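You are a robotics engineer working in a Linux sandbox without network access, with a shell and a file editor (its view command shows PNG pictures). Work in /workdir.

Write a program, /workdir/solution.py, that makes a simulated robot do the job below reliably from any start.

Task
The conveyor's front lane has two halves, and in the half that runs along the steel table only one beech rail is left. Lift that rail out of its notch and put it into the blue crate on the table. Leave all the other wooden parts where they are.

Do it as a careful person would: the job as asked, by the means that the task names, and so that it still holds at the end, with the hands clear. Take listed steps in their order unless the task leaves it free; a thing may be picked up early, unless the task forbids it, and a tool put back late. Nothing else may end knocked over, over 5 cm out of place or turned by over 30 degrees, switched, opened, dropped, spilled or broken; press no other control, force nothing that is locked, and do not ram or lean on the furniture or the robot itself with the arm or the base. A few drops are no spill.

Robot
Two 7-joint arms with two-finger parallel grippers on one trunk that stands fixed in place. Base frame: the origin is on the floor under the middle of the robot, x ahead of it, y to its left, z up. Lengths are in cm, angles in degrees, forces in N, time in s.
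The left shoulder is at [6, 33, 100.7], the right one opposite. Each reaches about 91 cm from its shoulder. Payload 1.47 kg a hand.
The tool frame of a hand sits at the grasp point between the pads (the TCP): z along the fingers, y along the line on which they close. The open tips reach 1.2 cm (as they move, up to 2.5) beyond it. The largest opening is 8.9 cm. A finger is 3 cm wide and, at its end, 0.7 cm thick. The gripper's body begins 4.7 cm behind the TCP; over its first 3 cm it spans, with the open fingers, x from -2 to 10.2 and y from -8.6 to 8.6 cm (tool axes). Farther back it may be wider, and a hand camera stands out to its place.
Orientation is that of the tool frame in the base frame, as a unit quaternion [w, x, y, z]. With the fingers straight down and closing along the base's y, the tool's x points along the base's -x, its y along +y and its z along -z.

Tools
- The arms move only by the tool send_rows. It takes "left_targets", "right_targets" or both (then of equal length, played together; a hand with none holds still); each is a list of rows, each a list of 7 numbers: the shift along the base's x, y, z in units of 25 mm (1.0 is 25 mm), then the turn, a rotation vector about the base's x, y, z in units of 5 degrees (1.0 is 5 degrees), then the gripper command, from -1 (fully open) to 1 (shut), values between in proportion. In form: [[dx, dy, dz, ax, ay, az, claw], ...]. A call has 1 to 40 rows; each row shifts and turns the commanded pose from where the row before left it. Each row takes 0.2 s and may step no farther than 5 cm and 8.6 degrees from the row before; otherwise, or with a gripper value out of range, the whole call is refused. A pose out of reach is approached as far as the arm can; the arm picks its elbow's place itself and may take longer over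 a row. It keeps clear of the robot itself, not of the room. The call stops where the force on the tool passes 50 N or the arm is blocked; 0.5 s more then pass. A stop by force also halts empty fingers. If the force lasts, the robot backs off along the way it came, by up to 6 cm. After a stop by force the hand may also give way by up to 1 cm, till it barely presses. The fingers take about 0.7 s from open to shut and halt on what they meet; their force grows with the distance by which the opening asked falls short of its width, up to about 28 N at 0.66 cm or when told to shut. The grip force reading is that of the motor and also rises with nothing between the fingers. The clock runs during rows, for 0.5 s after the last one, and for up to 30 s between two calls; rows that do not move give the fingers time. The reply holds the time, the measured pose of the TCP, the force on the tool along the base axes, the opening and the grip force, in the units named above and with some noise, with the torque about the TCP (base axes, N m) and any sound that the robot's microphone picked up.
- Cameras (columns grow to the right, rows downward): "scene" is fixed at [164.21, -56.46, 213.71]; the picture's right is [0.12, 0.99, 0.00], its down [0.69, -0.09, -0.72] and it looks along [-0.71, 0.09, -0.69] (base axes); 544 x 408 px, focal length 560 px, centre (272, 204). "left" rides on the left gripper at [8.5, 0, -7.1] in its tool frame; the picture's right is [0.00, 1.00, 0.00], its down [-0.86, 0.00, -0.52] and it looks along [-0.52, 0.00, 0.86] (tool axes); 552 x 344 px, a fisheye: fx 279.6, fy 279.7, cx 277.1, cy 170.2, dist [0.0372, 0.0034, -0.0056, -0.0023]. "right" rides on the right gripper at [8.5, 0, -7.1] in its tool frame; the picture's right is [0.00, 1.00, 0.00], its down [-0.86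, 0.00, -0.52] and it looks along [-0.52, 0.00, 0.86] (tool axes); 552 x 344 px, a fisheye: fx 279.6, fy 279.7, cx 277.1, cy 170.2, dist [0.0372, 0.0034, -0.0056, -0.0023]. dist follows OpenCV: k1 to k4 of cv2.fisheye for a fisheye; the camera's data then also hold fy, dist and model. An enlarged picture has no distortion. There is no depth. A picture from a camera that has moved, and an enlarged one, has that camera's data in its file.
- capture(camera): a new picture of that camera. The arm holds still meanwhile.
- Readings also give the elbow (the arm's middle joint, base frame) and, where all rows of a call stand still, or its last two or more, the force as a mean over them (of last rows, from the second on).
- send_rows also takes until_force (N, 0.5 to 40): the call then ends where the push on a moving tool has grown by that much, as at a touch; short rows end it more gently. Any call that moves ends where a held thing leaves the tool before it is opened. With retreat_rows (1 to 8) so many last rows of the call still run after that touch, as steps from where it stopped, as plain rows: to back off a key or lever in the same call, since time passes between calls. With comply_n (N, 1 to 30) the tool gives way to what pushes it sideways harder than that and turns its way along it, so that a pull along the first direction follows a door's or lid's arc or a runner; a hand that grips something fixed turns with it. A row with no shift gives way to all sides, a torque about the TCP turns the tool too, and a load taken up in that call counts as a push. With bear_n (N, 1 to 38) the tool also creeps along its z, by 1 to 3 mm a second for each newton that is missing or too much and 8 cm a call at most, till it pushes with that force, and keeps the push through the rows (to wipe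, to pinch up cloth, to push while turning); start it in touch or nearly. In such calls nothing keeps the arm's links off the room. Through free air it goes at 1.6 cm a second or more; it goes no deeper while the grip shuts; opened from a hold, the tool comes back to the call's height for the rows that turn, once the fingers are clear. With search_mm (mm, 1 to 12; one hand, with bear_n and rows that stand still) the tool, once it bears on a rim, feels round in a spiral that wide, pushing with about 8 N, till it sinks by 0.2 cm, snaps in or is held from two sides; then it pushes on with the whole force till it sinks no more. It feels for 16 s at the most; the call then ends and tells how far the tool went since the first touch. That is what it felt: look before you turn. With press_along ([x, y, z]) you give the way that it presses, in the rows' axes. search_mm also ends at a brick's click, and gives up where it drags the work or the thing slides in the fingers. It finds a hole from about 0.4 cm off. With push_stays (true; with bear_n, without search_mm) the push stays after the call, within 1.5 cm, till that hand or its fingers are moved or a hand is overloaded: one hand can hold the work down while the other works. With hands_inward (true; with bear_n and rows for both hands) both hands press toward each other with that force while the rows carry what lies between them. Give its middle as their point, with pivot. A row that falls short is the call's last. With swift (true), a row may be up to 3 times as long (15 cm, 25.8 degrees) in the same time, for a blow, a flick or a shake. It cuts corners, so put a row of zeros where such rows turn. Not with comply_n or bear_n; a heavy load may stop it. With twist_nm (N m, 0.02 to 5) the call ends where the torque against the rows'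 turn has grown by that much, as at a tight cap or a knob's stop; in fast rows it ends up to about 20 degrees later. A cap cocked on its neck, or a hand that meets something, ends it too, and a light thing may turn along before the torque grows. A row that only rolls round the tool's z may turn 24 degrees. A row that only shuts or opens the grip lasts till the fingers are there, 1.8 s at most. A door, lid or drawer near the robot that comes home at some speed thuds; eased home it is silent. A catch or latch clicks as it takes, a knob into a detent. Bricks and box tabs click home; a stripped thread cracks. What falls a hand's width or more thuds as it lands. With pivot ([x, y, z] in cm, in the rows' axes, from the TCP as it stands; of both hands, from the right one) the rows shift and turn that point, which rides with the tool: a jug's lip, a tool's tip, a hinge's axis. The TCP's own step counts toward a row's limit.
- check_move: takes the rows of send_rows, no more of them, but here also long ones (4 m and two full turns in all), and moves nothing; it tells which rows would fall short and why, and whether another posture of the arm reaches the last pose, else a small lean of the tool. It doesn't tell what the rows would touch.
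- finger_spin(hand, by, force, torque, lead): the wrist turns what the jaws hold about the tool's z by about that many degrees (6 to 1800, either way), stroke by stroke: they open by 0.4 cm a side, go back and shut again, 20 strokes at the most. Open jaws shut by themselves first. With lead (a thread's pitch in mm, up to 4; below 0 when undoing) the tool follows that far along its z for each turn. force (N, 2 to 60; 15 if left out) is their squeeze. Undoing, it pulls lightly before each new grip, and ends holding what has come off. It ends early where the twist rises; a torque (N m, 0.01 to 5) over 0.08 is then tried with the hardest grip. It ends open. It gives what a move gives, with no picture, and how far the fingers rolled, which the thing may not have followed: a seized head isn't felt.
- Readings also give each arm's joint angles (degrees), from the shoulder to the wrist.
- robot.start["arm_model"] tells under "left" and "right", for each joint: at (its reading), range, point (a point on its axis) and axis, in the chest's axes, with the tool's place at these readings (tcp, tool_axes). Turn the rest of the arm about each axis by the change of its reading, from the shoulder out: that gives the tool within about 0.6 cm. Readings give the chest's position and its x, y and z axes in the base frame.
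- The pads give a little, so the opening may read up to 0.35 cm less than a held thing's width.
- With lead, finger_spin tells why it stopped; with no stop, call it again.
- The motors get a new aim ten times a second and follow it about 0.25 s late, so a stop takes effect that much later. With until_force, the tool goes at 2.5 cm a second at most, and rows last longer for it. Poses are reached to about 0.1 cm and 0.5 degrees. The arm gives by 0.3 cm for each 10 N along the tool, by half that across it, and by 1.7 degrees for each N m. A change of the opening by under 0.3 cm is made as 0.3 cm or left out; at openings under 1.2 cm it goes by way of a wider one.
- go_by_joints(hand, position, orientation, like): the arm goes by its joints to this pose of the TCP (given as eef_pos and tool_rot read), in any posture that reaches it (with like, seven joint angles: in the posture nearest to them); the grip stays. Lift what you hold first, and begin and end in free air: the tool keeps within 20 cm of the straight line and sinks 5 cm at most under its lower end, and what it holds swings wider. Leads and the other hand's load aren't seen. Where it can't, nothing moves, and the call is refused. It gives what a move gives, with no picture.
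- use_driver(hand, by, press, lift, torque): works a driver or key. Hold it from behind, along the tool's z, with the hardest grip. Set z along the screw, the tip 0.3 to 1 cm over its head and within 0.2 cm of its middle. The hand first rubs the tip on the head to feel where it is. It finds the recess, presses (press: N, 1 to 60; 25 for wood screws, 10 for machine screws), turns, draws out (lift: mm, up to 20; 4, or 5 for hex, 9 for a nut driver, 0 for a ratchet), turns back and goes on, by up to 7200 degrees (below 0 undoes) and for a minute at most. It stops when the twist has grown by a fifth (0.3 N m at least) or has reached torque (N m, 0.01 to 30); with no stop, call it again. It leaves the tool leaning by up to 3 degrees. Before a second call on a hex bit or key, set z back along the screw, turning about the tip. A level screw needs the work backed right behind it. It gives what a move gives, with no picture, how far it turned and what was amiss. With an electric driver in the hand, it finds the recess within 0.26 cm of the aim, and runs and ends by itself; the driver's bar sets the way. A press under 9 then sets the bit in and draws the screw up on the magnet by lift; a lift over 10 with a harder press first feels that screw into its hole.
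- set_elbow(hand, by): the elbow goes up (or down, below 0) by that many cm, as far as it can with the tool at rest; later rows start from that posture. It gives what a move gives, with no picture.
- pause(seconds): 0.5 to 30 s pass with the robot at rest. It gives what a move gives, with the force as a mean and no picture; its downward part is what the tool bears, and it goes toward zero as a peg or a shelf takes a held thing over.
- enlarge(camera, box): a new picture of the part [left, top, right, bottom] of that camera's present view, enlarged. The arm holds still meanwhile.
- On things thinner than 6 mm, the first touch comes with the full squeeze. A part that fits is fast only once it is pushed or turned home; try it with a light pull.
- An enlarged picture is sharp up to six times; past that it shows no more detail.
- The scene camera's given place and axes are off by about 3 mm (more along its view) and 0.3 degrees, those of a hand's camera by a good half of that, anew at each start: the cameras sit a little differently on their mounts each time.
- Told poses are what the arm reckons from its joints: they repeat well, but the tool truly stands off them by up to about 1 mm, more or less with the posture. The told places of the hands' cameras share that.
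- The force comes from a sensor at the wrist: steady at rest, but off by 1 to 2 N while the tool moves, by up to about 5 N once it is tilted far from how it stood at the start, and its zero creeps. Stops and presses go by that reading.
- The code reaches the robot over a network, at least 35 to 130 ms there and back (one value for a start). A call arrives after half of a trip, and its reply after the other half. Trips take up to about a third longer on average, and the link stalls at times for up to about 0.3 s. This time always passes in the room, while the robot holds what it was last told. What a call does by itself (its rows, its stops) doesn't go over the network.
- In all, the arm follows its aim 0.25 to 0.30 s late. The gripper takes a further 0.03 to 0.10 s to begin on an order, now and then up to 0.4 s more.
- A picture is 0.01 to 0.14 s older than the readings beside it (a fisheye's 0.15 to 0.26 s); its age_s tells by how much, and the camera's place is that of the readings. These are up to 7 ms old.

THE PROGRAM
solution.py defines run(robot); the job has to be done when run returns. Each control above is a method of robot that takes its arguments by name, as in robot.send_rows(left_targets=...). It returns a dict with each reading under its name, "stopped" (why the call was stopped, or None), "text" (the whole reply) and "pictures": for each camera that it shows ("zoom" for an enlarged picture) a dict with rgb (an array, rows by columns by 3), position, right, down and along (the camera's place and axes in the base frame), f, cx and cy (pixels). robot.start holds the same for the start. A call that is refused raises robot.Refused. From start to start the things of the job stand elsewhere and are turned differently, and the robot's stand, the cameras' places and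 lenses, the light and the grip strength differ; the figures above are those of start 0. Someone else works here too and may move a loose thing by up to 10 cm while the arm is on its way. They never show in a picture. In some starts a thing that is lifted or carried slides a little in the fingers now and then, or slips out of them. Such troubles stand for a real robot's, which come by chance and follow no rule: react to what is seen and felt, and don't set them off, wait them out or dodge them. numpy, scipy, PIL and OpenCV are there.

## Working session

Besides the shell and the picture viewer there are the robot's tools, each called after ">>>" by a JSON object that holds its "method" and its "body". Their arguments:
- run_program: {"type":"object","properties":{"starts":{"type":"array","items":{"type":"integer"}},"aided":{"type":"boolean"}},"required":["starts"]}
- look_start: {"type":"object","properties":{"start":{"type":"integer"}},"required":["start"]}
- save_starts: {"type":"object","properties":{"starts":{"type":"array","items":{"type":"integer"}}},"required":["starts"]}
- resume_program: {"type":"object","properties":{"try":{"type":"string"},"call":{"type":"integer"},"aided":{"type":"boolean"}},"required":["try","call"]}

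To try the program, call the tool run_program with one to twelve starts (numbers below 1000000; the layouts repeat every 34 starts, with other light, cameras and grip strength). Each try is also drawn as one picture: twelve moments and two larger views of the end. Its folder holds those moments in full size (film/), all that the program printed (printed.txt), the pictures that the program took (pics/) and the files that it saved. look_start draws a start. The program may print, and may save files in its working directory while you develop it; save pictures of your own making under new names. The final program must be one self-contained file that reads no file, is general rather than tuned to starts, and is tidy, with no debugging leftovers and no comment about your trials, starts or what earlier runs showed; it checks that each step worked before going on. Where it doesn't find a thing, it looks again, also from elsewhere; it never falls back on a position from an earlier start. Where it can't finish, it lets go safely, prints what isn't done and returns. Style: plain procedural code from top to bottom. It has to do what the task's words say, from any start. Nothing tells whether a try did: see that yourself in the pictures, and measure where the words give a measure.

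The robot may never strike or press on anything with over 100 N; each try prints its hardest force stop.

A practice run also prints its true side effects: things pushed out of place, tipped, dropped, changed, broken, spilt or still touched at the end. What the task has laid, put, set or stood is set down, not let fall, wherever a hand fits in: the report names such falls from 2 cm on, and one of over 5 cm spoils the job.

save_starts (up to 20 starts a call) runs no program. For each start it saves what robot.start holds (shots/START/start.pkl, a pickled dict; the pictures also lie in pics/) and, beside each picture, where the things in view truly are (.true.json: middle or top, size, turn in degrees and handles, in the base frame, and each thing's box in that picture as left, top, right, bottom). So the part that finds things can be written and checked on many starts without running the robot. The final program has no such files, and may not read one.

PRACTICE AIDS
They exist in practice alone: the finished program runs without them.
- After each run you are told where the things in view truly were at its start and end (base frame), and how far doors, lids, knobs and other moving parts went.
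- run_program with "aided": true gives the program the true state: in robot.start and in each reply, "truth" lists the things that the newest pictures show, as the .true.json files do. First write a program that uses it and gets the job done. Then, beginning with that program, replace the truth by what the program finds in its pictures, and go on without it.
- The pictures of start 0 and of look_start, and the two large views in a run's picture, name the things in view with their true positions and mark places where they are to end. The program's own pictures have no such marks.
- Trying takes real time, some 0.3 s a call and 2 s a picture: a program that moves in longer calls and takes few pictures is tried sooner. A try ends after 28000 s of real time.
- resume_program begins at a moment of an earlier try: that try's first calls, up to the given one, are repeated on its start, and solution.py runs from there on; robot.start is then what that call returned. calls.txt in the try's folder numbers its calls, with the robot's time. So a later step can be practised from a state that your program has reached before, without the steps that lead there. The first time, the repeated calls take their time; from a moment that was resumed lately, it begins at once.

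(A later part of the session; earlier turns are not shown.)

```bash
cd /workdir && ls && cat build.sh && cat main.py
```

```text
build.sh
camlib.py
devlib.py
devtail.py
faults.py
kin.py
lg.sh
main.py
mkfault.py
mont.py
part1.py
pics
runs
shots
sl.sh
sm.py
solution.py
start0
summ.py
t1.py
t2.py
t3.py
t4.py
t5.py
t6.py
t7.py
t8.py
if [ "$1" = dev ]; then cat main.py devtail.py > solution.py; else cp main.py solution.py; fi; python3 -c "import solution" && rm -f log.txt
"""Lift the lone beech rail out of the conveyor's front lane and lay it in the blue crate.

Poses are 4 x 4 matrices in the base frame; lengths are in cm, angles in degrees.
A rail's own axes are its length (x), its width (y) and its thickness (z).
"""
import itertools

import cv2
import numpy as np
from scipy.spatial.transform import Rotation

RAIL = np.array([28.0, 4.2, 1.8])
CRATE = np.array([40.0, 30.0, 17.0])
CRATE_WALL = 1.9
CRATE_FLOOR = 1.2
TABLE_HEIGHT = 74.0
LANE_HEIGHT = 73.0
RIM_HEIGHT = TABLE_HEIGHT + CRATE[2]
LYING_HEIGHTS = np.arange(LANE_HEIGHT, RIM_HEIGHT + 2, 3.2)

HANDS = ("left", "right")
OTHER = {"left": "right", "right": "left"}
SIDE = {"left": 1, "right": -1}
SHOULDER = {"left": np.array([6.0, 33.0, 100.7]), "right": np.array([6.0, -33.0, 100.7])}
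REACH = 91.0
WRIST_REACH = 68.5
HAND_LENGTH = 24.7
OPEN = 8.9
TIP_LENGTH = 2.4
CAMERA_PLACE = (8.5, 0.0, -7.1)
CAMERA_TILT = -31.3
HAND_OUTLINE = np.array([*itertools.product((-1.5, 1.5), (-4.2, 4.2), (TIP_LENGTH,)),
                         *itertools.product((-2, 2), (-8.6, 8.6), (-4.7, -7.7)),
                         *itertools.product((-5, 10.2), (-4, 4), (-4.7, -10, -15, -20))])

HOVER_HEIGHT = RIM_HEIGHT + 7
TRAVEL_HEIGHT = RIM_HEIGHT + 18
MEETING_POINT = (58.0, 2.0, TRAVEL_HEIGHT)
HAND_SPACING = 7.0
STANDOFF = 10.0
TOUCH_FORCE = 6.0
FAIR_MATCH = 0.33
CLEAR_MATCH = 0.5
ATTEMPTS = 4

readings = {}
openings = {}
neutrals = {}
rng = np.random.default_rng(0)


# ---------------------------------------------------------------- geometry

def frame(position=(0, 0, 0), rotation=np.eye(3)):
    pose = np.eye(4)
    pose[:3, :3] = rotation
    pose[:3, 3] = position
    return pose


def shift(x=0.0, y=0.0, z=0.0):
    return frame((x, y, z))


def turn(axis, degrees):
    return frame(rotation=Rotation.from_euler(axis, degrees, degrees=True).as_matrix())


def inverse(pose):
    return np.linalg.inv(pose)


def apply(pose, points):
    return points @ pose[:3, :3].T + pose[:3, 3]


def unit(vectors):
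    return vectors / (np.linalg.norm(vectors, axis=-1, keepdims=True) + 1e-9)


def ramp(values, low, high):
    return np.clip((values - low) / (high - low), 0, 1)


def change(start, end):
    """The shift and the rotation vector that lead from one pose to another."""
    rotation = Rotation.from_matrix(end[:3, :3] @ start[:3, :3].T)
    return end[:3, 3] - start[:3, 3], rotation.as_rotvec(degrees=True)


def alike(a, b, cm, degrees):
    offset, angle = change(a, b)
    return np.linalg.norm(offset) < cm and np.linalg.norm(angle) < degrees


def at_height(pose, height):
    return shift(z=height - pose[2, 3]) @ pose


def raised(pose, height):
    return at_height(pose, max(height, pose[2, 3]))


def pointing_away(pose, origin):
    """The same box with its x pointing away from the origin."""
    return pose if pose[:2, 0] @ (pose[:2, 3] - origin[:2]) > 0 else pose @ turn("z", 180)


def levelled(pose):
    return frame(pose[:3, 3]) @ turn("z", np.degrees(np.arctan2(pose[1, 0], pose[0, 0])))


def nearest_hand(pose):
    return min(HANDS, key=lambda hand: np.linalg.norm(pose[:3, 3] - SHOULDER[hand]))


# ---------------------------------------------------------------- pictures

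def neutral_colour(picture):
    """The colour, at unit brightness, in which a camera shows the steel and white things around."""
    pixels = cv2.blur(picture["rgb"].astype(np.float32), (3, 3)).reshape(-1, 3) + 1
    pixels = pixels[pixels.max(axis=1) < 250]
    light = pixels.mean(axis=1)
    tint = (pixels[:, 0] - pixels[:, 2]) / light
    pale = (light > np.percentile(light, 40)) & (np.abs(tint) < 0.35)
    low, high = np.percentile(tint[pale], (25, 55))
    colour = pixels[pale & (tint >= low) & (tint <= high)].mean(axis=0)
    return colour / colour.mean()


def make_view(camera, picture):
    """The picture's camera data with maps of warmth, brightness, woodiness and blueness."""
    rgb = cv2.GaussianBlur(picture["rgb"].astype(np.float32), (0, 0), 0.8)
    light = rgb.mean(axis=2) + 1
    headroom = 255 - rgb.min(axis=2)
    cast = np.clip((neutrals[camera][0] - neutrals[camera][2]) * light, -headroom, headroom)
    warmth = rgb[..., 0] - rgb[..., 2] - cast
    red, green, blue = (rgb / neutrals[camera]).transpose(2, 0, 1)
    maps = {"tones": np.dstack([warmth, light]),
            "wood": ramp(warmth, 10, 28) * ramp(light / np.percentile(light, 60), 0.9, 1.4),
            "blue": ramp((blue - np.maximum(red, green)) / (blue + 10), 0.16, 0.28),
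            "seen": np.ones_like(light)}
    return {**picture, **{name: values.astype(np.float32) for name, values in maps.items()}}


def capture(robot, *cameras):
    return [make_view(camera, robot.capture(camera=camera)["pictures"][camera]) for camera in cameras]


def project(view, points):
    rays = points - view["position"]
    x, y, z = rays @ view["right"], rays @ view["down"], rays @ view["along"]
    if view.get("model") == "fisheye":
        radius = np.hypot(x, y) + 1e-9
        angle = np.minimum(np.arctan2(radius, z), 1.4)
        scale = angle * np.polyval([*view["dist"][::-1], 1], angle * angle) / radius
    else:
        scale = 1 / np.maximum(z, 1e-3)
    return view["cx"] + view["f"] * x * scale, view["cy"] + view.get("fy", view["f"]) * y * scale


def sample(view, name, points):
    """A map's values where the points (rows by columns by 3) show; 0 outside the picture."""
    columns, rows = (np.clip(p, -9, 9999).astype(np.float32) for p in project(view, points))
    return cv2.remap(view[name], columns, rows, cv2.INTER_LINEAR)


def agreed(views, name, points):
    """A map's mean over the cameras that have the points in view; one camera alone counts half."""
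    total = sum(sample(view, name, points) for view in views)
    return total / np.maximum(sum(sample(view, "seen", points) for view in views), 2)


# ---------------------------------------------------------------- fitting shapes to pictures

def box_edges(size):
    """Points on a box's edges, each with the normals of the two faces that meet there."""
    points, first, second = [], [], []
    for axis in range(3):
        a, b = np.eye(3)[(axis + 1) % 3], np.eye(3)[(axis + 2) % 3]
        count = int(np.clip(size[axis], 3, 14))
        for sign_a, sign_b, step in itertools.product((-1, 1), (-1, 1), range(count)):
            corner = sign_a * a + sign_b * b + ((2 * step + 1) / count - 1) * np.eye(3)[axis]
            points.append(corner * size / 2)
            first.append(sign_a * a)
            second.append(sign_b * b)
    return np.array(points), np.array(first), np.array(second)


RAIL_EDGES = box_edges(RAIL)
CRATE_EDGES = box_edges(CRATE)


def wood_edge(view, inner, outer):
    """Signs of an outline, where wood is warmer or brighter than what is behind it, and of a crease."""
    inside, outside = sample(view, "tones", inner), sample(view, "tones", outer)
    warmer, brighter = (inside - outside).transpose(2, 0, 1)
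    wooden = ramp(inside[..., 0], 0, 15) * ramp(inside[..., 1], 40, 80)
    outline = wooden * np.tanh(np.maximum(warmer, 0) / 25 + np.maximum(brighter, 0) / 50)
    crease = ramp(np.minimum(inside[..., 0], outside[..., 0]), 0, 10) * np.tanh(np.abs(brighter) / 25)
    return outline, crease


def blue_edge(view, inner, outer):
    """Signs of the crate's outline; its slotted walls show no useful crease."""
    return sample(view, "blue", inner) - sample(view, "blue", outer), 0.0


def outline_match(views, poses, edges, evidence, pixels):
    """For each pose, how much of the box's edges the pictures show (about 0 to 1)."""
    axes = poses[:, :3, :3].transpose(0, 2, 1)
    points, first, second = (part @ axes for part in edges)
    points = points + poses[:, None, :3, 3]
    along = np.cross(first, second)
    found = np.zeros(len(poses))
    expected = np.zeros(len(poses))
    for view in views:
        rays = points - view["position"]
        first_shows, second_shows = (rays * first).sum(axis=-1) < 0, (rays * second).sum(axis=-1) < 0
        outward = unit(np.cross(along, rays)) * np.where(first_shows, -1, 1)[..., None]
        outward *= np.linalg.norm(rays, axis=-1, keepdims=True) * pixels / view["f"]
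        seen = sample(view, "seen", points + outward)
        on_outline, on_crease = seen * (first_shows ^ second_shows), seen * (first_shows & second_shows)
        outline, crease = evidence(view, points - outward, points + outward)
        found += (on_outline * outline + on_crease * crease).sum(axis=1)
        expected += on_outline.sum(axis=1)
    return found / (expected + 6)


def bar_match(views, poses):
    """For each pose, how much a rail's axis is woodier than both its flanks (about 0 to 1)."""
    along = poses[:, None, :3, 0]
    points = poses[:, None, :3, 3] + along * np.linspace(-12.5, 12.5, 9)[:, None]
    total = np.zeros(len(poses))
    for view in views:
        aside = 4.0 * unit(np.cross(along, points - view["position"]))
        flanks = np.maximum(sample(view, "wood", points + aside), sample(view, "wood", points - aside))
        total += (sample(view, "wood", points) - flanks).mean(axis=1)
    return total / len(views)


def improve(match, pose, spread, rounds=14, tries=160):
    """Search near a pose for the best match; spread is its doubt in its own six freedoms."""
    spread = np.array(spread, float)
    mean, covariance = np.zeros(6), np.eye(6)
    for _ in range(rounds):
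        draws = rng.multivariate_normal(mean, covariance, tries)
        draws[0] = mean
        changes = np.tile(np.eye(4), (tries, 1, 1))
        changes[:, :3, 3] = draws[:, :3] * spread[:3]
        changes[:, :3, :3] = Rotation.from_rotvec(draws[:, 3:] * spread[3:], degrees=True).as_matrix()
        poses = pose @ changes
        scores = match(poses)
        order = np.argsort(0.001 * (draws ** 2).sum(axis=1) - scores)[:tries // 8]
        steps = draws[order] - mean
        covariance = 0.3 * covariance + 0.7 * steps.T @ steps / len(steps)
        mean = draws[order].mean(axis=0)
    return poses[order[0]], scores[order[0]]


def fit_outline(views, pose, spread, edges=RAIL_EDGES, evidence=wood_edge, pixels=(5, 1.5)):
    """Fit a box's outline, first roughly and then finely; gives the pose and its match."""
    for scale, width in zip((1, 0.3), pixels):
        pose, score = improve(lambda poses: outline_match(views, poses, edges, evidence, width),
                              pose, scale * np.array(spread))
    return pose, score


def best_of(fits):
    return max(fits, key=lambda fit: fit[1], default=(None, 0.0))


def grid_poses(points, yaws):
    poses = np.tile([turn("z", yaw) for yaw in yaws], (len(points), 1, 1))
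    poses[:, :3, 3] = np.repeat(points, len(yaws), axis=0)
    return poses


def grid_around(middle, radius, step, height):
    """Level points around a middle, as rows by columns by 3."""
    offsets = np.arange(-radius, radius + step / 2, step)
    x, y = np.meshgrid(middle[0] + offsets, middle[1] + offsets)
    return np.dstack([x, y, np.full_like(x, height)])


# ---------------------------------------------------------------- finding the crate and the rail

def find_crate(views):
    """The pose of the crate's middle, or None."""
    height = TABLE_HEIGHT + CRATE[2] / 2
    points = grid_around((30, 0), 100, 2.0, height)
    blue = cv2.blur(agreed(views, "blue", points), (15, 15))
    places = grid_around(points.reshape(-1, 3)[blue.argmax()], 12, 3.0, height).reshape(-1, 3)
    poses = grid_poses(places, range(0, 180, 10))
    rough = poses[outline_match(views, poses, CRATE_EDGES, blue_edge, 14).argmax()]
    crate, score = fit_outline(views, rough, (2, 2, 0, 0, 0, 5), CRATE_EDGES, blue_edge, (8, 4))
    return crate if score > FAIR_MATCH else None


def wooden_bars(views, middle, radius, heights):
    """Rough poses of the rail-long bars of wood within reach around a place, the clearest first."""
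    layers = np.concatenate([grid_around(middle, radius, 1.5, height) for height in heights])
    reach = np.min([np.linalg.norm(layers - SHOULDER[hand], axis=-1) for hand in HANDS], axis=0)
    wood = agreed(views, "wood", layers) * (reach < REACH)
    seeds = layers.reshape(-1, 3)[np.argsort(-wood.ravel())[:min(3000, 1 + (wood > 0.2).sum())]]
    yaws = range(0, 180, 6)
    scores = np.array([bar_match(views, grid_poses(seeds, [yaw])) for yaw in yaws])
    bars = []
    for index in np.argsort(-scores.max(axis=0)):
        if scores[:, index].max() < 0.15:
            break
        offsets = [np.abs(apply(inverse(bar), seeds[index])) for bar in bars]
        if not any(offset[0] < 20 and offset[1] < 4 for offset in offsets):
            bars.append(frame(seeds[index]) @ turn("z", yaws[scores[:, index].argmax()]))
    return bars


def loneness(views, bar, crate):
    """How clearly a bar has empty notches beside it and the full half of the lane beyond, away from the table."""
    bar = levelled(bar)
    away = -np.sign(apply(inverse(bar), crate[:3, 3])[1])
    across = np.arange(-20, 61, 1.0)
    u, v = np.meshgrid(np.linspace(-8, 8, 9), away * across)
    wood = agreed(views, "wood", apply(bar, np.dstack([u, v, np.zeros_like(u)]))).mean(axis=1)
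    beside = wood[(np.abs(across) > 6) & (np.abs(across) < 14)].max()
    return min(wood[np.abs(across) < 2].max() - beside, 3 * wood[across > 20].mean())


def find_lone_rail(views, crate):
    """The rough pose of the one rail in the half of the lane that runs along the table, or None."""
    bars = wooden_bars(views, (30, 0), 85, [LANE_HEIGHT])
    bar, score = best_of((bar, min(loneness(views, bar, crate), bar_match(views, bar[None])[0])) for bar in bars)
    return bar if score > FAIR_MATCH else None


def fit_rail(views, near):
    """The full pose and the match of the clearest rail near a place, be it flat, on edge or in a notch."""
    fits = []
    for bar in wooden_bars(views, near[:3, 3], 13.5, LYING_HEIGHTS)[:2]:
        rough, _ = improve(lambda poses: bar_match(views, poses), bar, (2, 1, 2, 0, 6, 4))
        fits += [fit_outline(views, rough @ turn("x", roll), (1.5, 0.7, 1.0, 6, 3, 3)) for roll in (0, 45, 90, 135)]
    return best_of(fits)


def fit_held_rail(views, pose, held):
    """Where the rail lies in a hand at a pose, or None; it can only slide and swing between the pads."""
    slides = itertools.product(np.arange(-3, 4.1, 1), np.arange(-1, 3.1, 0.5), range(-30, 91, 3))
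    poses = np.array([pose @ shift(x, 0, z) @ turn("y", -swing) @ held for x, z, swing in slides])
    rough = poses[outline_match(views, poses, RAIL_EDGES, wood_edge, 8).argmax()]
    closing = np.abs(held[1, :3])
    rail, score = fit_outline(views, rough, [*(0.7 * (1 - closing) + 0.05), *(3 * closing)])
< truncated lines 381-394 >
...ly(rail, np.linspace([-12, 0, 0], [12, 0, 0], 9))[None]
    wood_before = max(sample(view, "wood", axis).mean() for view in first_views)
    return np.linalg.norm(change(first_rail, rail)[0]) < 12 or wood_before < 0.4


# ---------------------------------------------------------------- moving the hands

def tool(hand):
    w, x, y, z = readings[hand + "_tool_rot"]
    return frame(readings[hand + "_eef_pos"], Rotation.from_quat([x, y, z, w]).as_matrix())


def make_row(hand, offset=(0, 0, 0), angle=(0, 0, 0)):
    return [*(float(d) / 2.5 for d in offset), *(float(a) / 5 for a in angle), 1 - 2 * float(openings[hand]) / OPEN]


def send(robot, hand, rows, **options):
    readings.update(robot.send_rows(**{hand + "_targets": rows}, **options))


def reaches(robot, hand, way):
    poses = [tool(hand), *way]
    rows = [make_row(hand, *change(start, end)) for start, end in zip(poses, poses[1:])]
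    return hand + " hand would fall short" not in robot.check_move(**{hand + "_targets": rows})


def move(robot, hand, goal, step=3.0, **options):
    """Go straight to a pose and let the arm settle; tells whether it got there."""
    offset, angle = change(tool(hand), goal)
    count = int(min(38, 1 + max(np.linalg.norm(offset) / step, np.linalg.norm(angle) / 7)))
    send(robot, hand, [make_row(hand, offset / count, angle / count)] * count + [make_row(hand)] * 2, **options)
    return not readings["stopped"] and alike(tool(hand), goal, 1.0, 3)


def set_opening(robot, hand, opening):
    openings[hand] = opening
    send(robot, hand, [make_row(hand)] * 3)


def holds(hand):
    return openings[hand] == 0 and readings[hand + "_finger_gap"] > RAIL[2] / 2


def carry(robot, hand, goal, step=3.0):
    """Move with the rail in the hand; tells whether it is still held."""
    for _ in range(3):
        if move(robot, hand, goal, step):
            break
        set_opening(robot, hand, 0)
        if not holds(hand):
            break
    return holds(hand)


def unwind_wrist(robot, hand):
    """Roll the wrist to the middle of its range, which brings the camera to the far side."""
    model = robot.start["arm_model"][hand]
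    sense = np.sign(np.dot(model["axis"][6], model["tool_axes"][2]))
    angle = -sense * readings[hand + "_joint angles"][6] * tool(hand)[:3, 2]
    count = int(1 + np.linalg.norm(angle) / 20)
    send(robot, hand, [make_row(hand, angle=angle / count)] * count)


def eased(hand, pose):
    """The pose with the hand leant outward as far as it takes to keep the arm from stretching."""
    wrist = (pose @ shift(z=-HAND_LENGTH))[:3, 3] - SHOULDER[hand]
    lean = np.clip(2.5 * (np.linalg.norm(wrist) - WRIST_REACH), 0, 25) * unit(np.cross(pose[:3, 2], wrist))
    return frame(pose[:3, 3], Rotation.from_rotvec(lean, degrees=True).as_matrix() @ pose[:3, :3])


def viewpoint(eye, target, along):
    """The tool's pose that puts its camera at the eye, aimed at the target, with `along` up the picture."""
    sight = unit(target - eye)
    sideways = unit(np.cross(sight, along))
    camera = frame(eye, np.column_stack([np.cross(sideways, sight), sideways, sight]))
    return camera @ inverse(frame(CAMERA_PLACE) @ turn("y", CAMERA_TILT))


def rest(robot, hand, target):
    """Take the hand up to its own side, clear of everything, with its camera toward the target."""
    eye = np.array([54.0, 30.0 * SIDE[hand], 124.0])
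    eye[:2] += 0.15 * (target[:2, 3] - eye[:2])
    move(robot, hand, viewpoint(eye, eye + unit(target[:3, 3] - eye) - [0, 0, 0.5], [1, 0, 0]))


def look_around(robot, target):
    """Pictures from all cameras, with both hands at rest."""
    for hand in HANDS:
        rest(robot, hand, target)
    return capture(robot, "scene", *HANDS)


def look_closely(robot, target):
    """Three near pictures of a long thing: from its far side, from above and from the arm's side."""
    hand = nearest_hand(target)
    target = levelled(pointing_away(target, SHOULDER[hand]))
    side = np.sign(apply(inverse(target), SHOULDER[hand])[1])
    views = []
    for roll in (25, 0, -25):
        eye = (target @ turn("x", roll * side) @ shift(4, 0, 37))[:3, 3]
        move(robot, hand, eased(hand, viewpoint(eye, target[:3, 3], target[:3, 0])))
        views += capture(robot, hand)
    return views


# ---------------------------------------------------------------- planning grips

def span(held, axis):
    """The size of the held rail along the tool's y (1) or z (2)."""
    return np.abs(held[axis, 1:3]) @ RAIL[1:]


def clear_of(crate, pose):
    """Whether a hand at the pose is wholly inside the crate's walls or wholly outside them."""
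    points = apply(inverse(crate) @ pose, HAND_OUTLINE)
    beyond = (np.abs(points[points[:, 2] < CRATE[2] / 2 - 0.5, :2]) - CRATE[:2] / 2).max(axis=1)
    return bool((beyond < -CRATE_WALL).all() or (beyond > 1).all())


def grips_on(rail):
    """Ways to hold a lying rail from above, each as the rail's pose in the tool's frame.

    Across its width it is taken near the middle. Across its thickness it is taken toward
    the near end, where the conveyor leaves room for the lower finger.
    """
    grips = [shift(1.5, 0, 1.5) @ turn("x", roll) for roll in (0, 180)]
    grips += [shift(6.5, 0, 0.8) @ turn("x", roll) for roll in (90, 270)]
    return [held for held in grips if (rail @ inverse(held))[2, 2] < -0.5]


def laying_pose(hand, held, crate):
    """The tool's pose that lays the rail along the middle of the crate's floor."""
    floor = pointing_away(crate, SHOULDER[hand]) @ shift(z=CRATE_FLOOR - CRATE[2] / 2)
    lowest = max(TIP_LENGTH, held[2, 3] + span(held, 2) / 2)
    return floor @ turn("x", 180) @ shift(-held[0, 3], 0, -lowest)


def lifting_way(grip):
    """From the grip out of the notch, back from the bolts on the lane's wall, and up."""
    drawn_back = frame(-4 * levelled(grip)[:3, 0] + [0, 0, 7]) @ grip
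    return [shift(z=5) @ grip, drawn_back, at_height(drawn_back, TRAVEL_HEIGHT)]


def grip_pose(hand, rail, held):
    return pointing_away(rail, SHOULDER[hand]) @ inverse(held)


def plan_picks(robot, rail, crate):
    """The hands and grips that the rail can be taken with, the best first.

    Best is the hand nearer the crate, at the rail's middle. The other hand has to
    pass the rail on, so it leaves the middle free if it can.
    """
    plans = []
    for hand, order in ((nearest_hand(crate), 1), (OTHER[nearest_hand(crate)], -1)):
        for held in grips_on(pointing_away(rail, SHOULDER[hand]))[::order]:
            grip = grip_pose(hand, rail, held)
            ready = grip @ shift(z=-STANDOFF)
            way = [raised(ready, HOVER_HEIGHT), ready, grip]
            if all(clear_of(crate, pose) for pose in way) and reaches(robot, hand, way):
                plans.append((hand, held))
    return plans


# ---------------------------------------------------------------- the steps of the job

def survey(robot):
    """The crate, the lone rail and the pictures that show how everything lay; None for what is not found."""
    views = [make_view(camera, picture) for camera, picture in robot.start["pictures"].items()]
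    for x, y in ((65, 0), (45, 60), (45, -60), (95, 0)):
        views = views[-3:] + look_around(robot, shift(x, y, LANE_HEIGHT))
        crate = find_crate(views)
        rough = None if crate is None else find_lone_rail(views, crate)
        if rough is not None:
            close_views = look_closely(robot, rough)
            rail, match = fit_rail(close_views, rough)
            if match > CLEAR_MATCH and loneness(close_views, rail, crate) > 0.3:
                return crate, rail, views
    return None, None, views


def close_on(robot, hand, grip, held):
    """Go in from the standoff and shut the fingers; backs out again unless they have the rail."""
    ready, opening = tool(hand), openings[hand]
    if move(robot, hand, grip, step=1.0, until_force=TOUCH_FORCE):
        set_opening(robot, hand, 0)
        if abs(readings[hand + "_finger_gap"] - span(held, 1)) < 0.6:
            return True
        set_opening(robot, hand, opening)
    move(robot, hand, ready, step=2.0)
    return False


def pick_up(robot, hand, rail, held):
    """Make sure that the rail is still there, take it and lift it; tells whether the hand has it."""
    ready = grip_pose(hand, rail, held) @ shift(z=-STANDOFF)
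    openings[hand] = span(held, 1) + 2.4
    if move(robot, hand, raised(ready, HOVER_HEIGHT)) and move(robot, hand, ready):
        rail, match = fit_outline(capture(robot, hand), rail, [0, *(0.3 * np.abs(held[1, 1:3])), 0, 0, 0])
        grip = grip_pose(hand, rail, held)
        if match > FAIR_MATCH and close_on(robot, hand, grip, held):
            if all(carry(robot, hand, pose, step) for pose, step in zip(lifting_way(grip), (1, 2, 3))):
                return True
    set_opening(robot, hand, span(held, 1) + 2.4)
    move(robot, hand, raised(tool(hand), HOVER_HEIGHT))
    return False


def hand_over(robot, giver, held):
    """Pass the rail to the other hand; gives that hand's grip on it, or None.

    The hands meet at a right angle. A rail that has swung in the fingers is levelled first.
    """
    taker = OTHER[giver]
    lie = frame(rotation=held[:3, :3])
    crosswise = turn("x", -90 * SIDE[giver]) @ lie
    meeting = frame(MEETING_POINT) @ turn("x", 180 - 45 * SIDE[giver]) @ lie
    openings[taker] = span(crosswise, 1) + 2.8
    slid, slants = held, itertools.cycle((0, 20, -20))
    for _ in range(2 * ATTEMPTS):
        eye = (meeting @ inverse(crosswise) @ turn("x", next(slants)) @ shift(-2, 0, -33))[:3, 3]
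        move(robot, taker, viewpoint(eye, meeting[:3, 3], meeting[:3, 0]))
        if not carry(robot, giver, meeting @ inverse(slid)):
            return None
        seen = fit_held_rail(capture(robot, taker, giver), tool(giver), held)
        if seen is None:
            continue
        slid = seen
        rail = tool(giver) @ slid
        taken = shift(min(0.0, -inverse(slid)[0, 3] - HAND_SPACING), 0, 0.6) @ crosswise
        grip = rail @ inverse(taken)
        if (alike(rail, meeting, 3.0, 10) and move(robot, taker, grip @ shift(z=-STANDOFF))
                and close_on(robot, taker, grip, taken)):
            set_opening(robot, giver, span(held, 1) + 3.0)
            move(robot, giver, tool(giver) @ shift(z=-12))
            return taken
    return None


def lower(robot, hand, way):
    """Follow a way down slowly till something touches; tells whether it did."""
    for pose in way:
        move(robot, hand, pose, step=0.35, until_force=TOUCH_FORCE)
        if readings["stopped"]:
            return True
    return False


def lay_in_crate(robot, hand, held, crate):
    """Carry the rail over the crate, see where that stands now, and let go once the floor is touched."""
    rest(robot, OTHER[hand], crate)
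    for attempt in range(1, ATTEMPTS + 1):
        hover = at_height(laying_pose(hand, held, crate), HOVER_HEIGHT)
        if not carry(robot, hand, eased(hand, hover)):
            return
        seen = find_crate(capture(robot, "scene", *HANDS))
        crate = crate if seen is None else seen
        goal = laying_pose(hand, held, crate)
        last_chance = attempt == ATTEMPTS
        if last_chance or (seen is not None and alike(at_height(goal, HOVER_HEIGHT), hover, 2.0, 8)):
            touched = lower(robot, hand, [eased(hand, shift(z=height) @ goal) for height in (3, -4)])
            if last_chance or not holds(hand) or (touched and tool(hand)[2, 3] < goal[2, 3] + 2):
                break
    set_opening(robot, hand, span(held, 1) + 2.4)
    move(robot, hand, eased(hand, hover))


def put_back(robot, hand, rail, held):
    """Lay the rail down where it was taken from."""
    grip = grip_pose(hand, rail, held)
    lifted, drawn_back, top = lifting_way(grip)
    if carry(robot, hand, top):
        lower(robot, hand, [drawn_back, lifted, shift(z=-1) @ grip])
        set_opening(robot, hand, span(held, 1) + 2.4)
        move(robot, hand, tool(hand) @ shift(z=-STANDOFF))
        move(robot, hand, raised(tool(hand), HOVER_HEIGHT))


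def bring_to_crate(robot, hand, held, rail, crate):
    """One go at moving the rail, which ends with empty hands; gives where it was last held."""
    rest(robot, OTHER[hand], rail)
    if not pick_up(robot, hand, rail, held):
        return tool(hand)
    if hand != nearest_hand(crate):
        taken = hand_over(robot, hand, held)
        if taken is None:
            rest(robot, OTHER[hand], rail)
            if holds(hand):
                put_back(robot, hand, rail, held)
            return tool(hand)
        hand, held = OTHER[hand], taken
    lay_in_crate(robot, hand, held, crate)
    return tool(hand)


def find_again(robot, crate, last_held, first_rail, first_views):
    """The crate and the rail as they lie now; the rail is None if it is not to be seen.

    It is sought in the crate, then around the place where it was last held, then around its notch.
    """
    openings.update(left=OPEN, right=OPEN)
    for place in (at_height(last_held, TABLE_HEIGHT), first_rail):
        views = look_around(robot, place)
        seen = find_crate(views)
        crate = crate if seen is None else seen
        inside = crate @ shift(z=-5)
        rail, match = fit_rail(look_closely(robot, inside), inside)
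        if match > CLEAR_MATCH and lies_in(crate, rail):
            return crate, rail
        bars = wooden_bars(views, place[:3, 3], 36, LYING_HEIGHTS)
        for bar in [bar for bar in bars if is_ours(bar, first_rail, first_views)][:2]:
            rest(robot, OTHER[nearest_hand(bar)], bar)
            rail, match = fit_rail(look_closely(robot, bar), bar)
            if match > CLEAR_MATCH and is_ours(rail, first_rail, first_views):
                return crate, rail
    return crate, None


def run(robot):
    readings.update(robot.start)
    openings.update(left=OPEN, right=OPEN)
    neutrals.update({camera: neutral_colour(picture) for camera, picture in robot.start["pictures"].items()})
    for hand in HANDS:
        unwind_wrist(robot, hand)

    crate, first_rail, first_views = survey(robot)
    if first_rail is None:
        print("Not done: the lone rail and the crate were not both found; nothing was moved.")
        return

    rail = first_rail
    for attempt in range(ATTEMPTS):
        plans = plan_picks(robot, rail, crate)
        if not plans:
            break
        hand, held = plans[attempt // 2 % len(plans)]
        last_held = bring_to_crate(robot, hand, held, rail, crate)
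        crate, rail = find_again(robot, crate, last_held, first_rail, first_views)
        if rail is None or lies_in(crate, rail):
            break

    for hand in HANDS:
        rest(robot, hand, crate)
    if lies_in(crate, rail):
        print("Done: the rail lies in the crate.")
    elif rail is None:
        print("Not done: the rail is not to be seen in the crate or near where it was last held.")
    else:
        print("Not done: the rail could not be brought from where it lies into the crate.")
```

```bash
cd /workdir && sed -n 296,322p main.py && sh build.sh dev && cat devtail.py | head -80 && cat sm.py
```

```text
    crate, score = fit_outline(views, rough, (2, 2, 0, 0, 0, 5), CRATE_EDGES, blue_edge, (8, 4))
    return crate if score > FAIR_MATCH else None


def wooden_bars(views, middle, radius, heights):
    """Rough poses of the rail-long bars of wood within reach around a place, the clearest first."""
    layers = np.concatenate([grid_around(middle, radius, 1.5, height) for height in heights])
    reach = np.min([np.linalg.norm(layers - SHOULDER[hand], axis=-1) for hand in HANDS], axis=0)
    wood = agreed(views, "wood", layers) * (reach < REACH)
    seeds = layers.reshape(-1, 3)[np.argsort(-wood.ravel())[:min(3000, 1 + (wood > 0.2).sum())]]
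    yaws = range(0, 180, 6)
    scores = np.array([bar_match(views, grid_poses(seeds, [yaw])) for yaw in yaws])
    bars = []
    for index in np.argsort(-scores.max(axis=0)):
        if scores[:, index].max() < 0.15:
            break
        offsets = [np.abs(apply(inverse(bar), seeds[index])) for bar in bars]
        if not any(offset[0] < 20 and offset[1] < 4 for offset in offsets):
            bars.append(frame(seeds[index]) @ turn("z", yaws[scores[:, index].argmax()]))
    return bars


def loneness(views, bar, crate):
    """How clearly a bar has empty notches beside it and the full half of the lane beyond, away from the table."""
    bar = levelled(bar)
    away = -np.sign(apply(inverse(bar), crate[:3, 3])[1])
    across = np.arange(-20, 61, 1.0)


# ================= dev logging only
import builtins as _b, time as _t, json as _j
_LOG=open('log.txt','w'); _SEEN={}; _TR=[]
def _p(*a): _b.print(*a,file=_LOG,flush=True)
def _note(r):
    if isinstance(r,dict):
        for t in r.get('truth',[]) or []: _SEEN[t['name']]=t
        for l in r.get('text','').split('\n'):
            if 'heard' in l: _p('   !!',l)
    return r
def _err(pose,t,crate=False):
    c=np.array(t['top'])+[0,0,7.3] if crate else np.array(t['centre'])
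    d=inverse(frame(c)@turn('z',t['yaw']))@pose
    if d[0,0]<0: d=d@turn('z',180)
    return np.round(d[:3,3],2).tolist(), np.round([(np.degrees(np.arctan2(d[2,1],d[1,1]))+90)%180-90,np.degrees(np.arcsin(d[2,0])),np.degrees(np.arctan2(d[1,0],d[0,0]))],1).tolist()
class _R:
    def __init__(s,r): s.r=r; s.start=_note(r.start); s.Refused=r.Refused
    def __getattr__(s,n):
        f=getattr(s.r,n)
        def g(**k):
            o=_note(f(**k))
            if n=='capture': _TR.append({'camera':k['camera'],'rail':_SEEN.get('short beech rail'),'crate':_SEEN.get('good crate'),'tools':{h:tool(h).tolist() for h in HANDS}}); _j.dump(_TR,open('captures.json','w'))
            if n=='check_move': _p('   check',o['text'][:150])
            return o
        return g
def _wrap(name,show):
    f=globals()[name]
    def g(*a,**k):
        t0=_t.process_time(); o=f(*a,**k); _p(name,show(o,*a),'cpu %.1f'%(_t.process_time()-t0),'t',readings.get('time')); return o
    globals()[name]=g
def _rail(o,*a): return o if o is None or 'short beech rail' not in _SEEN else (_err(o,_SEEN['short beech rail']),_SEEN['short beech rail']['tilt'])
_S=[]
_fo=fit_outline
def fit_outline(*a,**k):
    o=_fo(*a,**k); _p('      score %.2f'%o[1], _rail(o[0]) if len(a)==3 and len(a[0])==1 else ''); return o
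_wrap('find_crate',lambda o,*a:o if o is None or 'good crate' not in _SEEN else _err(o,_SEEN['good crate'],True))
_wrap('find_lone_rail',_rail); _wrap('fit_rail',lambda o,*a:_rail(o[0]))
_wrap('loneness',lambda o,*a:'%.2f'%o); _wrap('plan_picks',lambda o,*a:[(h,float(g[0,3])) for h,g in o]); _wrap('is_ours',lambda o,r,*a:(bool(o),np.round(r[:3,3],1).tolist()))
_wrap('fit_held_rail',lambda o,v,p,h:o if o is None else (_rail(p@o),'held',np.round(o[:3,3],1).tolist(),'swing %.0f'%np.degrees(np.arctan2(o[2,0],o[0,0]))))
_wrap('move',lambda o,r,h,g,*a:(h,bool(o),np.round(g[:3,3],1).tolist(),np.round([np.linalg.norm(x) for x in change(tool(h),g)],1).tolist(),(readings['stopped'] or '')[:70],readings[h+'_finger_gap'],readings[h+'_grasp_force'],np.round(readings[h+'_joint angles']).astype(int).tolist(),'elb',np.round(readings[h+'_elbow']).astype(int).tolist()))
_wrap('set_opening',lambda o,r,h,x:(h,round(float(x),1),readings[h+'_finger_gap'],readings[h+'_grasp_force'],readings[h+'_contact_force']))
_run=run
def run(robot): _run(_R(robot))
import sys,re,glob,numpy as np
num=lambda s:[float(x) for x in re.findall(r'-?\d+\.?\d*',s)]
for d in sorted(glob.glob(f'runs/{sys.argv[1]}_start*'),key=lambda x:int(x.split('start')[1])):
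    L=open(d+'/log.txt').read().split('\n'); out=[]; sc=[]; lone=''
    elb=min(int(m.group(1)) for l in L for m in [re.search(r"'elb', \[-?\d+, -?\d+, (-?\d+)\]",l)] if m)
    for l in L:
        l=re.sub(r' cpu.*','',l); s=' s%.2f'%max(sc) if sc else ''
        if 'score' in l:
            if '[' in l: n=num(l); out.append(f'pre s{n[0]} {n[2]},{n[3]}')
            else: sc.append(float(l.split()[1]))
        elif l.startswith('loneness'): lone=l.split()[1]
        elif l.startswith('plan_picks'): out.append(f'lone {lone} '+l[11:].replace("'",'')); lone=''
        elif 'None' in l and l.startswith(('fi')): out.append(l+s); sc=[]
        elif l.startswith('find_crate'): n=num(l); out.append(f'K{np.hypot(n[0],n[1]):.1f}{s}'); sc=[]
        elif l.startswith('fit_rail'): n=num(l); out.append(f'R {n[0]},{n[1]},{n[2]} r{n[3]:.0f}/{n[6]:.0f} p{n[4]}{s}'); sc=[]
        elif l.startswith('fit_held'): n=num(l); out.append(f'H e{np.linalg.norm(n[:3]):.1f} {n[7]},{n[9]} sw{n[10]:.0f}{s}'); sc=[]
        elif l.startswith('is_ours'): pass
        elif 'False' in l and not ('force on' in l and num(l)[2]<76): out.append(re.sub(r"stopped in row.*?: ",'',l).split(", 'elb")[0][5:150])
        elif '!!' in l: out.append(re.sub(r"'name.*?centre':|'size.*?\],|, 'foot.*",'',l.strip()))
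    print(d[9:],'e',elb,' | '.join(out).replace('(','').replace(')','').replace(', ',' '))
```

```bash
cd /workdir && sh build.sh && cmp main.py solution.py && sed -n 350,375p main.py
```

```text
    closing = np.abs(held[1, :3])
    rail, score = fit_outline(views, rough, [*(0.7 * (1 - closing) + 0.05), *(3 * closing)])
    return inverse(pose) @ rail if score > FAIR_MATCH else None


def lies_in(crate, rail):
    """Whether the whole rail is within the crate's walls and below its rim."""
    if rail is None:
        return False
    points = apply(inverse(crate) @ rail, RAIL_EDGES[0])
    return bool((np.abs(points[:, :2]) < CRATE[:2] / 2).all() and (points[:, 2] < CRATE[2] / 2).all())


def is_ours(rail, first_rail, first_views):
    """Whether a rail lies by the lone rail's notch or where there was no wood to begin with."""
    axis = apply(rail, np.linspace([-12, 0, 0], [12, 0, 0], 9))[None]
    wood_before = max(sample(view, "wood", axis).mean() for view in first_views)
    return np.linalg.norm(change(first_rail, rail)[0]) < 12 or wood_before < 0.4


# ---------------------------------------------------------------- moving the hands

def tool(hand):
    w, x, y, z = readings[hand + "_tool_rot"]
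    return frame(readings[hand + "_eef_pos"], Rotation.from_quat([x, y, z, w]).as_matrix())
```

>>> {"method": "run_program", "body": {"starts": [100,101,102,103,104,105,106,107,108,109,110,111]}}

```text
start 100: the program ran to its end; ended at 106 s after 57 calls; force stops 0; side effects: none; picture: runs/014_start100/film.png
truly, at the start (base frame, cm): short beech rail middle [62.4, 28.9, 72.8], turned 45.0 degrees; good crate top [69.3, -29.5, 75.2], turned 65.0 degrees
truly, at the end (base frame, cm): short beech rail middle [69.3, -30.3, 76.1], turned 65.0 degrees; good crate top [69.3, -29.5, 75.2], turned 65.0 degrees; blue crate middle [69.3, -29.5, 82.5], turned 65.0 degrees
truly, parts that move: pressure knob turns from 0 (shut) to 1440 (open) degrees: 1440 at the start, 1440 to 1440 on the way, 1440 at the end; walking beam slides from 0 (shut) to 67 (open) mm: 0 at the start, 0 to 0 on the way, 0 at the end
Done: the rail lies in the crate.

start 101: the program ran to its end; ended at 106 s after 57 calls; force stops 0; side effects: none; picture: runs/014_start101/film.png
truly, at the start (base frame, cm): short beech rail middle [69.5, 35.9, 72.8], turned 45.0 degrees; good crate top [69.3, -26.8, 75.2], turned -126.0 degrees
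truly, at the end (base frame, cm): short beech rail middle [69.5, -26.8, 76.1], turned 53.0 degrees; good crate top [69.3, -26.8, 75.2], turned -126.0 degrees; blue crate middle [69.3, -26.8, 82.5], turned -126.0 degrees
truly, parts that move: pressure knob turns from 0 (shut) to 1440 (open) degrees: 1440 at the start, 1440 to 1440 on the way, 1440 at the end
Done: the rail lies in the crate.

start 102: the program ran to its end; ended at 150 s after 80 calls; force stops 0; side effects: none; picture: runs/014_start102/film.png
truly, at the start (base frame, cm): short beech rail middle [64.5, -18.8, 72.8], turned 0.0 degrees; good crate top [22.6, -70.2, 75.2], turned 177.0 degrees; blue crate middle [22.6, -70.2, 82.5], turned 177.0 degrees
truly, at the end (base frame, cm): short beech rail middle [22.7, -70.8, 76.1], turned -3.0 degrees; good crate top [22.6, -70.2, 75.2], turned 177.0 degrees
truly, parts that move: pressure knob turns from 0 (shut) to 1440 (open) degrees: 1440 at the start, 1440 to 1440 on the way, 1440 at the end
Done: the rail lies in the crate.

start 103: the program ran to its end; ended at 104 s after 57 calls; force stops 0; side effects: none; picture: runs/014_start103/film.png
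truly, at the start (base frame, cm): short beech rail middle [58.9, 32.4, 72.8], turned 45.0 degrees; good crate top [56.1, -41.8, 75.2], turned -140.0 degrees
truly, at the end (base frame, cm): short beech rail middle [55.9, -42.1, 76.1], turned 39.0 degrees; good crate top [56.1, -41.8, 75.2], turned -140.0 degrees; blue crate middle [56.1, -41.8, 82.5], turned -140.0 degrees
truly, parts that move: pressure knob turns from 0 (shut) to 1440 (open) degrees: 1440 at the start, 1440 to 1440 on the way, 1440 at the end
Done: the rail lies in the crate.

start 104: the program ran to its end; ended at 107 s after 57 calls; force stops 0; side effects: none; picture: runs/014_start104/film.png
truly, at the start (base frame, cm): short beech rail middle [66.0, 39.4, 72.8], turned 45.0 degrees; good crate top [68.9, -26.4, 75.2], turned -127.0 degrees
truly, at the end (base frame, cm): short beech rail middle [68.8, -26.6, 76.1], turned 54.0 degrees; good crate top [68.9, -26.4, 75.2], turned -127.0 degrees; blue crate middle [68.9, -26.4, 82.5], turned -127.0 degrees
truly, parts that move: pressure knob turns from 0 (shut) to 1440 (open) degrees: 1440 at the start, 1440 to 1440 on the way, 1440 at the end
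Done: the rail lies in the crate.

start 105: the program ran to its end; ended at 94 s after 51 calls; force stops 0; side effects: none; picture: runs/014_start105/film.png
truly, at the start (base frame, cm): short beech rail middle [62.4, 35.9, 72.8], turned 45.0 degrees; good crate top [71.3, -19.4, 75.2], turned -128.0 degrees
truly, at the end (base frame, cm): short beech rail middle [68.8, -15.9, 76.1], turned 44.0 degrees; good crate top [71.3, -19.4, 75.2], turned -127.0 degrees; blue crate middle [71.3, -19.4, 82.5], turned -127.0 degrees
truly, parts that move: pressure knob turns from 0 (shut) to 1440 (open) degrees: 1440 at the start, 1440 to 1440 on the way, 1440 at the end
Done: the rail lies in the crate.

start 106: the program ran to its end; ended at 110 s after 61 calls; force stops 0; side effects: none; picture: runs/014_start106/film.png
truly, at the start (base frame, cm): short beech rail middle [69.5, 35.9, 72.8], turned 45.0 degrees; good crate top [59.6, -38.8, 75.2], turned 64.0 degrees; thin beech stretcher middle [40.0, 65.4, 72.5], turned 45.0 degrees; stained beech stretcher middle [44.7, 60.5, 72.5], turned 45.0 degrees; thin beech stretcher middle [35.2, 70.1, 72.5], turned 45.0 degrees; thin beech stretcher middle [49.6, 55.9, 72.5], turned 45.0 degrees
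truly, at the end (base frame, cm): short beech rail middle [59.2, -39.8, 76.1], turned 64.0 degrees; good crate top [59.6, -38.8, 75.2], turned 64.0 degrees; blue crate middle [59.6, -38.8, 82.5], turned 64.0 degrees
truly, parts that move: pressure knob turns from 0 (shut) to 1440 (open) degrees: 1440 at the start, 1440 to 1440 on the way, 1440 at the end
Done: the rail lies in the crate.

start 107: the program ran to its end; ended at 102 s after 56 calls; force stops 0; side effects: none; picture: runs/014_start107/film.png
truly, at the start (base frame, cm): short beech rail middle [62.4, 35.9, 72.8], turned 45.0 degrees; good crate top [64.9, -27.9, 75.2], turned 65.0 degrees
truly, at the end (base frame, cm): short beech rail middle [64.8, -28.3, 76.1], turned 65.0 degrees; good crate top [64.9, -27.9, 75.2], turned 65.0 degrees; blue crate middle [64.9, -27.9, 82.5], turned 65.0 degrees
truly, parts that move: pressure knob turns from 0 (shut) to 1440 (open) degrees: 1440 at the start, 1440 to 1440 on the way, 1440 at the end
Done: the rail lies in the crate.

start 108: the program ran to its end; ended at 107 s after 57 calls; force stops 0; side effects: none; picture: runs/014_start108/film.png
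truly, at the start (base frame, cm): short beech rail middle [65.9, 32.4, 72.8], turned 45.0 degrees; good crate top [67.0, -29.1, 75.2], turned -127.0 degrees
truly, at the end (base frame, cm): short beech rail middle [67.7, -29.1, 76.1], turned 53.0 degrees; good crate top [67.0, -29.1, 75.2], turned -127.0 degrees; blue crate middle [67.0, -29.1, 82.5], turned -127.0 degrees
truly, parts that move: pressure knob turns from 0 (shut) to 1440 (open) degrees: 1440 at the start, 1440 to 1440 on the way, 1440 at the end
Done: the rail lies in the crate.

start 109: the program ran to its end; ended at 110 s after 57 calls; force stops 0; side effects: none; picture: runs/014_start109/film.png
truly, at the start (base frame, cm): short beech rail middle [65.9, 39.5, 72.8], turned 45.0 degrees; good crate top [74.0, -19.9, 75.2], turned 52.0 degrees; thin beech stretcher middle [36.5, 68.9, 72.5], turned 45.0 degrees; thin beech stretcher middle [31.7, 73.6, 72.5], turned 45.0 degrees; stained beech stretcher middle [41.2, 64.1, 72.5], turned 45.0 degrees; thin beech stretcher middle [26.9, 78.4, 72.5], turned 45.0 degrees; thin beech stretcher middle [46.0, 59.4, 72.5], turned 45.0 degrees
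truly, at the end (base frame, cm): short beech rail middle [74.1, -20.4, 76.1], turned 52.0 degrees; good crate top [74.0, -19.9, 75.2], turned 52.0 degrees; blue crate middle [74.0, -19.9, 82.5], turned 52.0 degrees
truly, parts that move: pressure knob turns from 0 (shut) to 1440 (open) degrees: 1440 at the start, 1440 to 1440 on the way, 1440 at the end; walking beam slides from 0 (shut) to 67 (open) mm: 0 at the start, 0 to 0 on the way, 0 at the end
Done: the rail lies in the crate.

start 110: the program ran to its end; ended at 107 s after 57 calls; force stops 0; side effects: none; picture: runs/014_start110/film.png
truly, at the start (base frame, cm): short beech rail middle [62.4, 28.9, 72.8], turned 45.0 degrees; good crate top [70.6, -28.5, 75.2], turned -113.0 degrees
truly, at the end (base frame, cm): short beech rail middle [70.8, -28.8, 76.1], turned 68.0 degrees; good crate top [70.6, -28.5, 75.2], turned -113.0 degrees; blue crate middle [70.6, -28.5, 82.5], turned -113.0 degrees
truly, parts that move: pressure knob turns from 0 (shut) to 1440 (open) degrees: 1440 at the start, 1440 to 1440 on the way, 1440 at the end; walking beam slides from 0 (shut) to 67 (open) mm: 0 at the start, 0 to 0 on the way, 0 at the end
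Done: the rail lies in the crate.

start 111: the program ran to its end; ended at 107 s after 57 calls; force stops 0; side effects: none; picture: runs/014_start111/film.png
truly, at the start (base frame, cm): short beech rail middle [69.5, 35.9, 72.8], turned 45.0 degrees; good crate top [66.0, -34.3, 75.2], turned 140.0 degrees; thin beech stretcher middle [40.0, 65.4, 72.5], turned 45.0 degrees; thin beech stretcher middle [35.2, 70.1, 72.5], turned 45.0 degrees; stained beech stretcher middle [44.7, 60.5, 72.5], turned 45.0 degrees; thin beech stretcher middle [30.4, 74.8, 72.5], turned 45.0 degrees; thin beech stretcher middle [49.6, 55.9, 72.5], turned 45.0 degrees
truly, at the end (base frame, cm): short beech rail middle [65.3, -34.7, 76.1], turned -41.0 degrees; good crate top [66.0, -34.3, 75.2], turned 140.0 degrees; blue crate middle [66.0, -34.3, 82.5], turned 140.0 degrees
truly, parts that move: pressure knob turns from 0 (shut) to 1440 (open) degrees: 1440 at the start, 1440 to 1440 on the way, 1440 at the end
Done: the rail lies in the crate.
```

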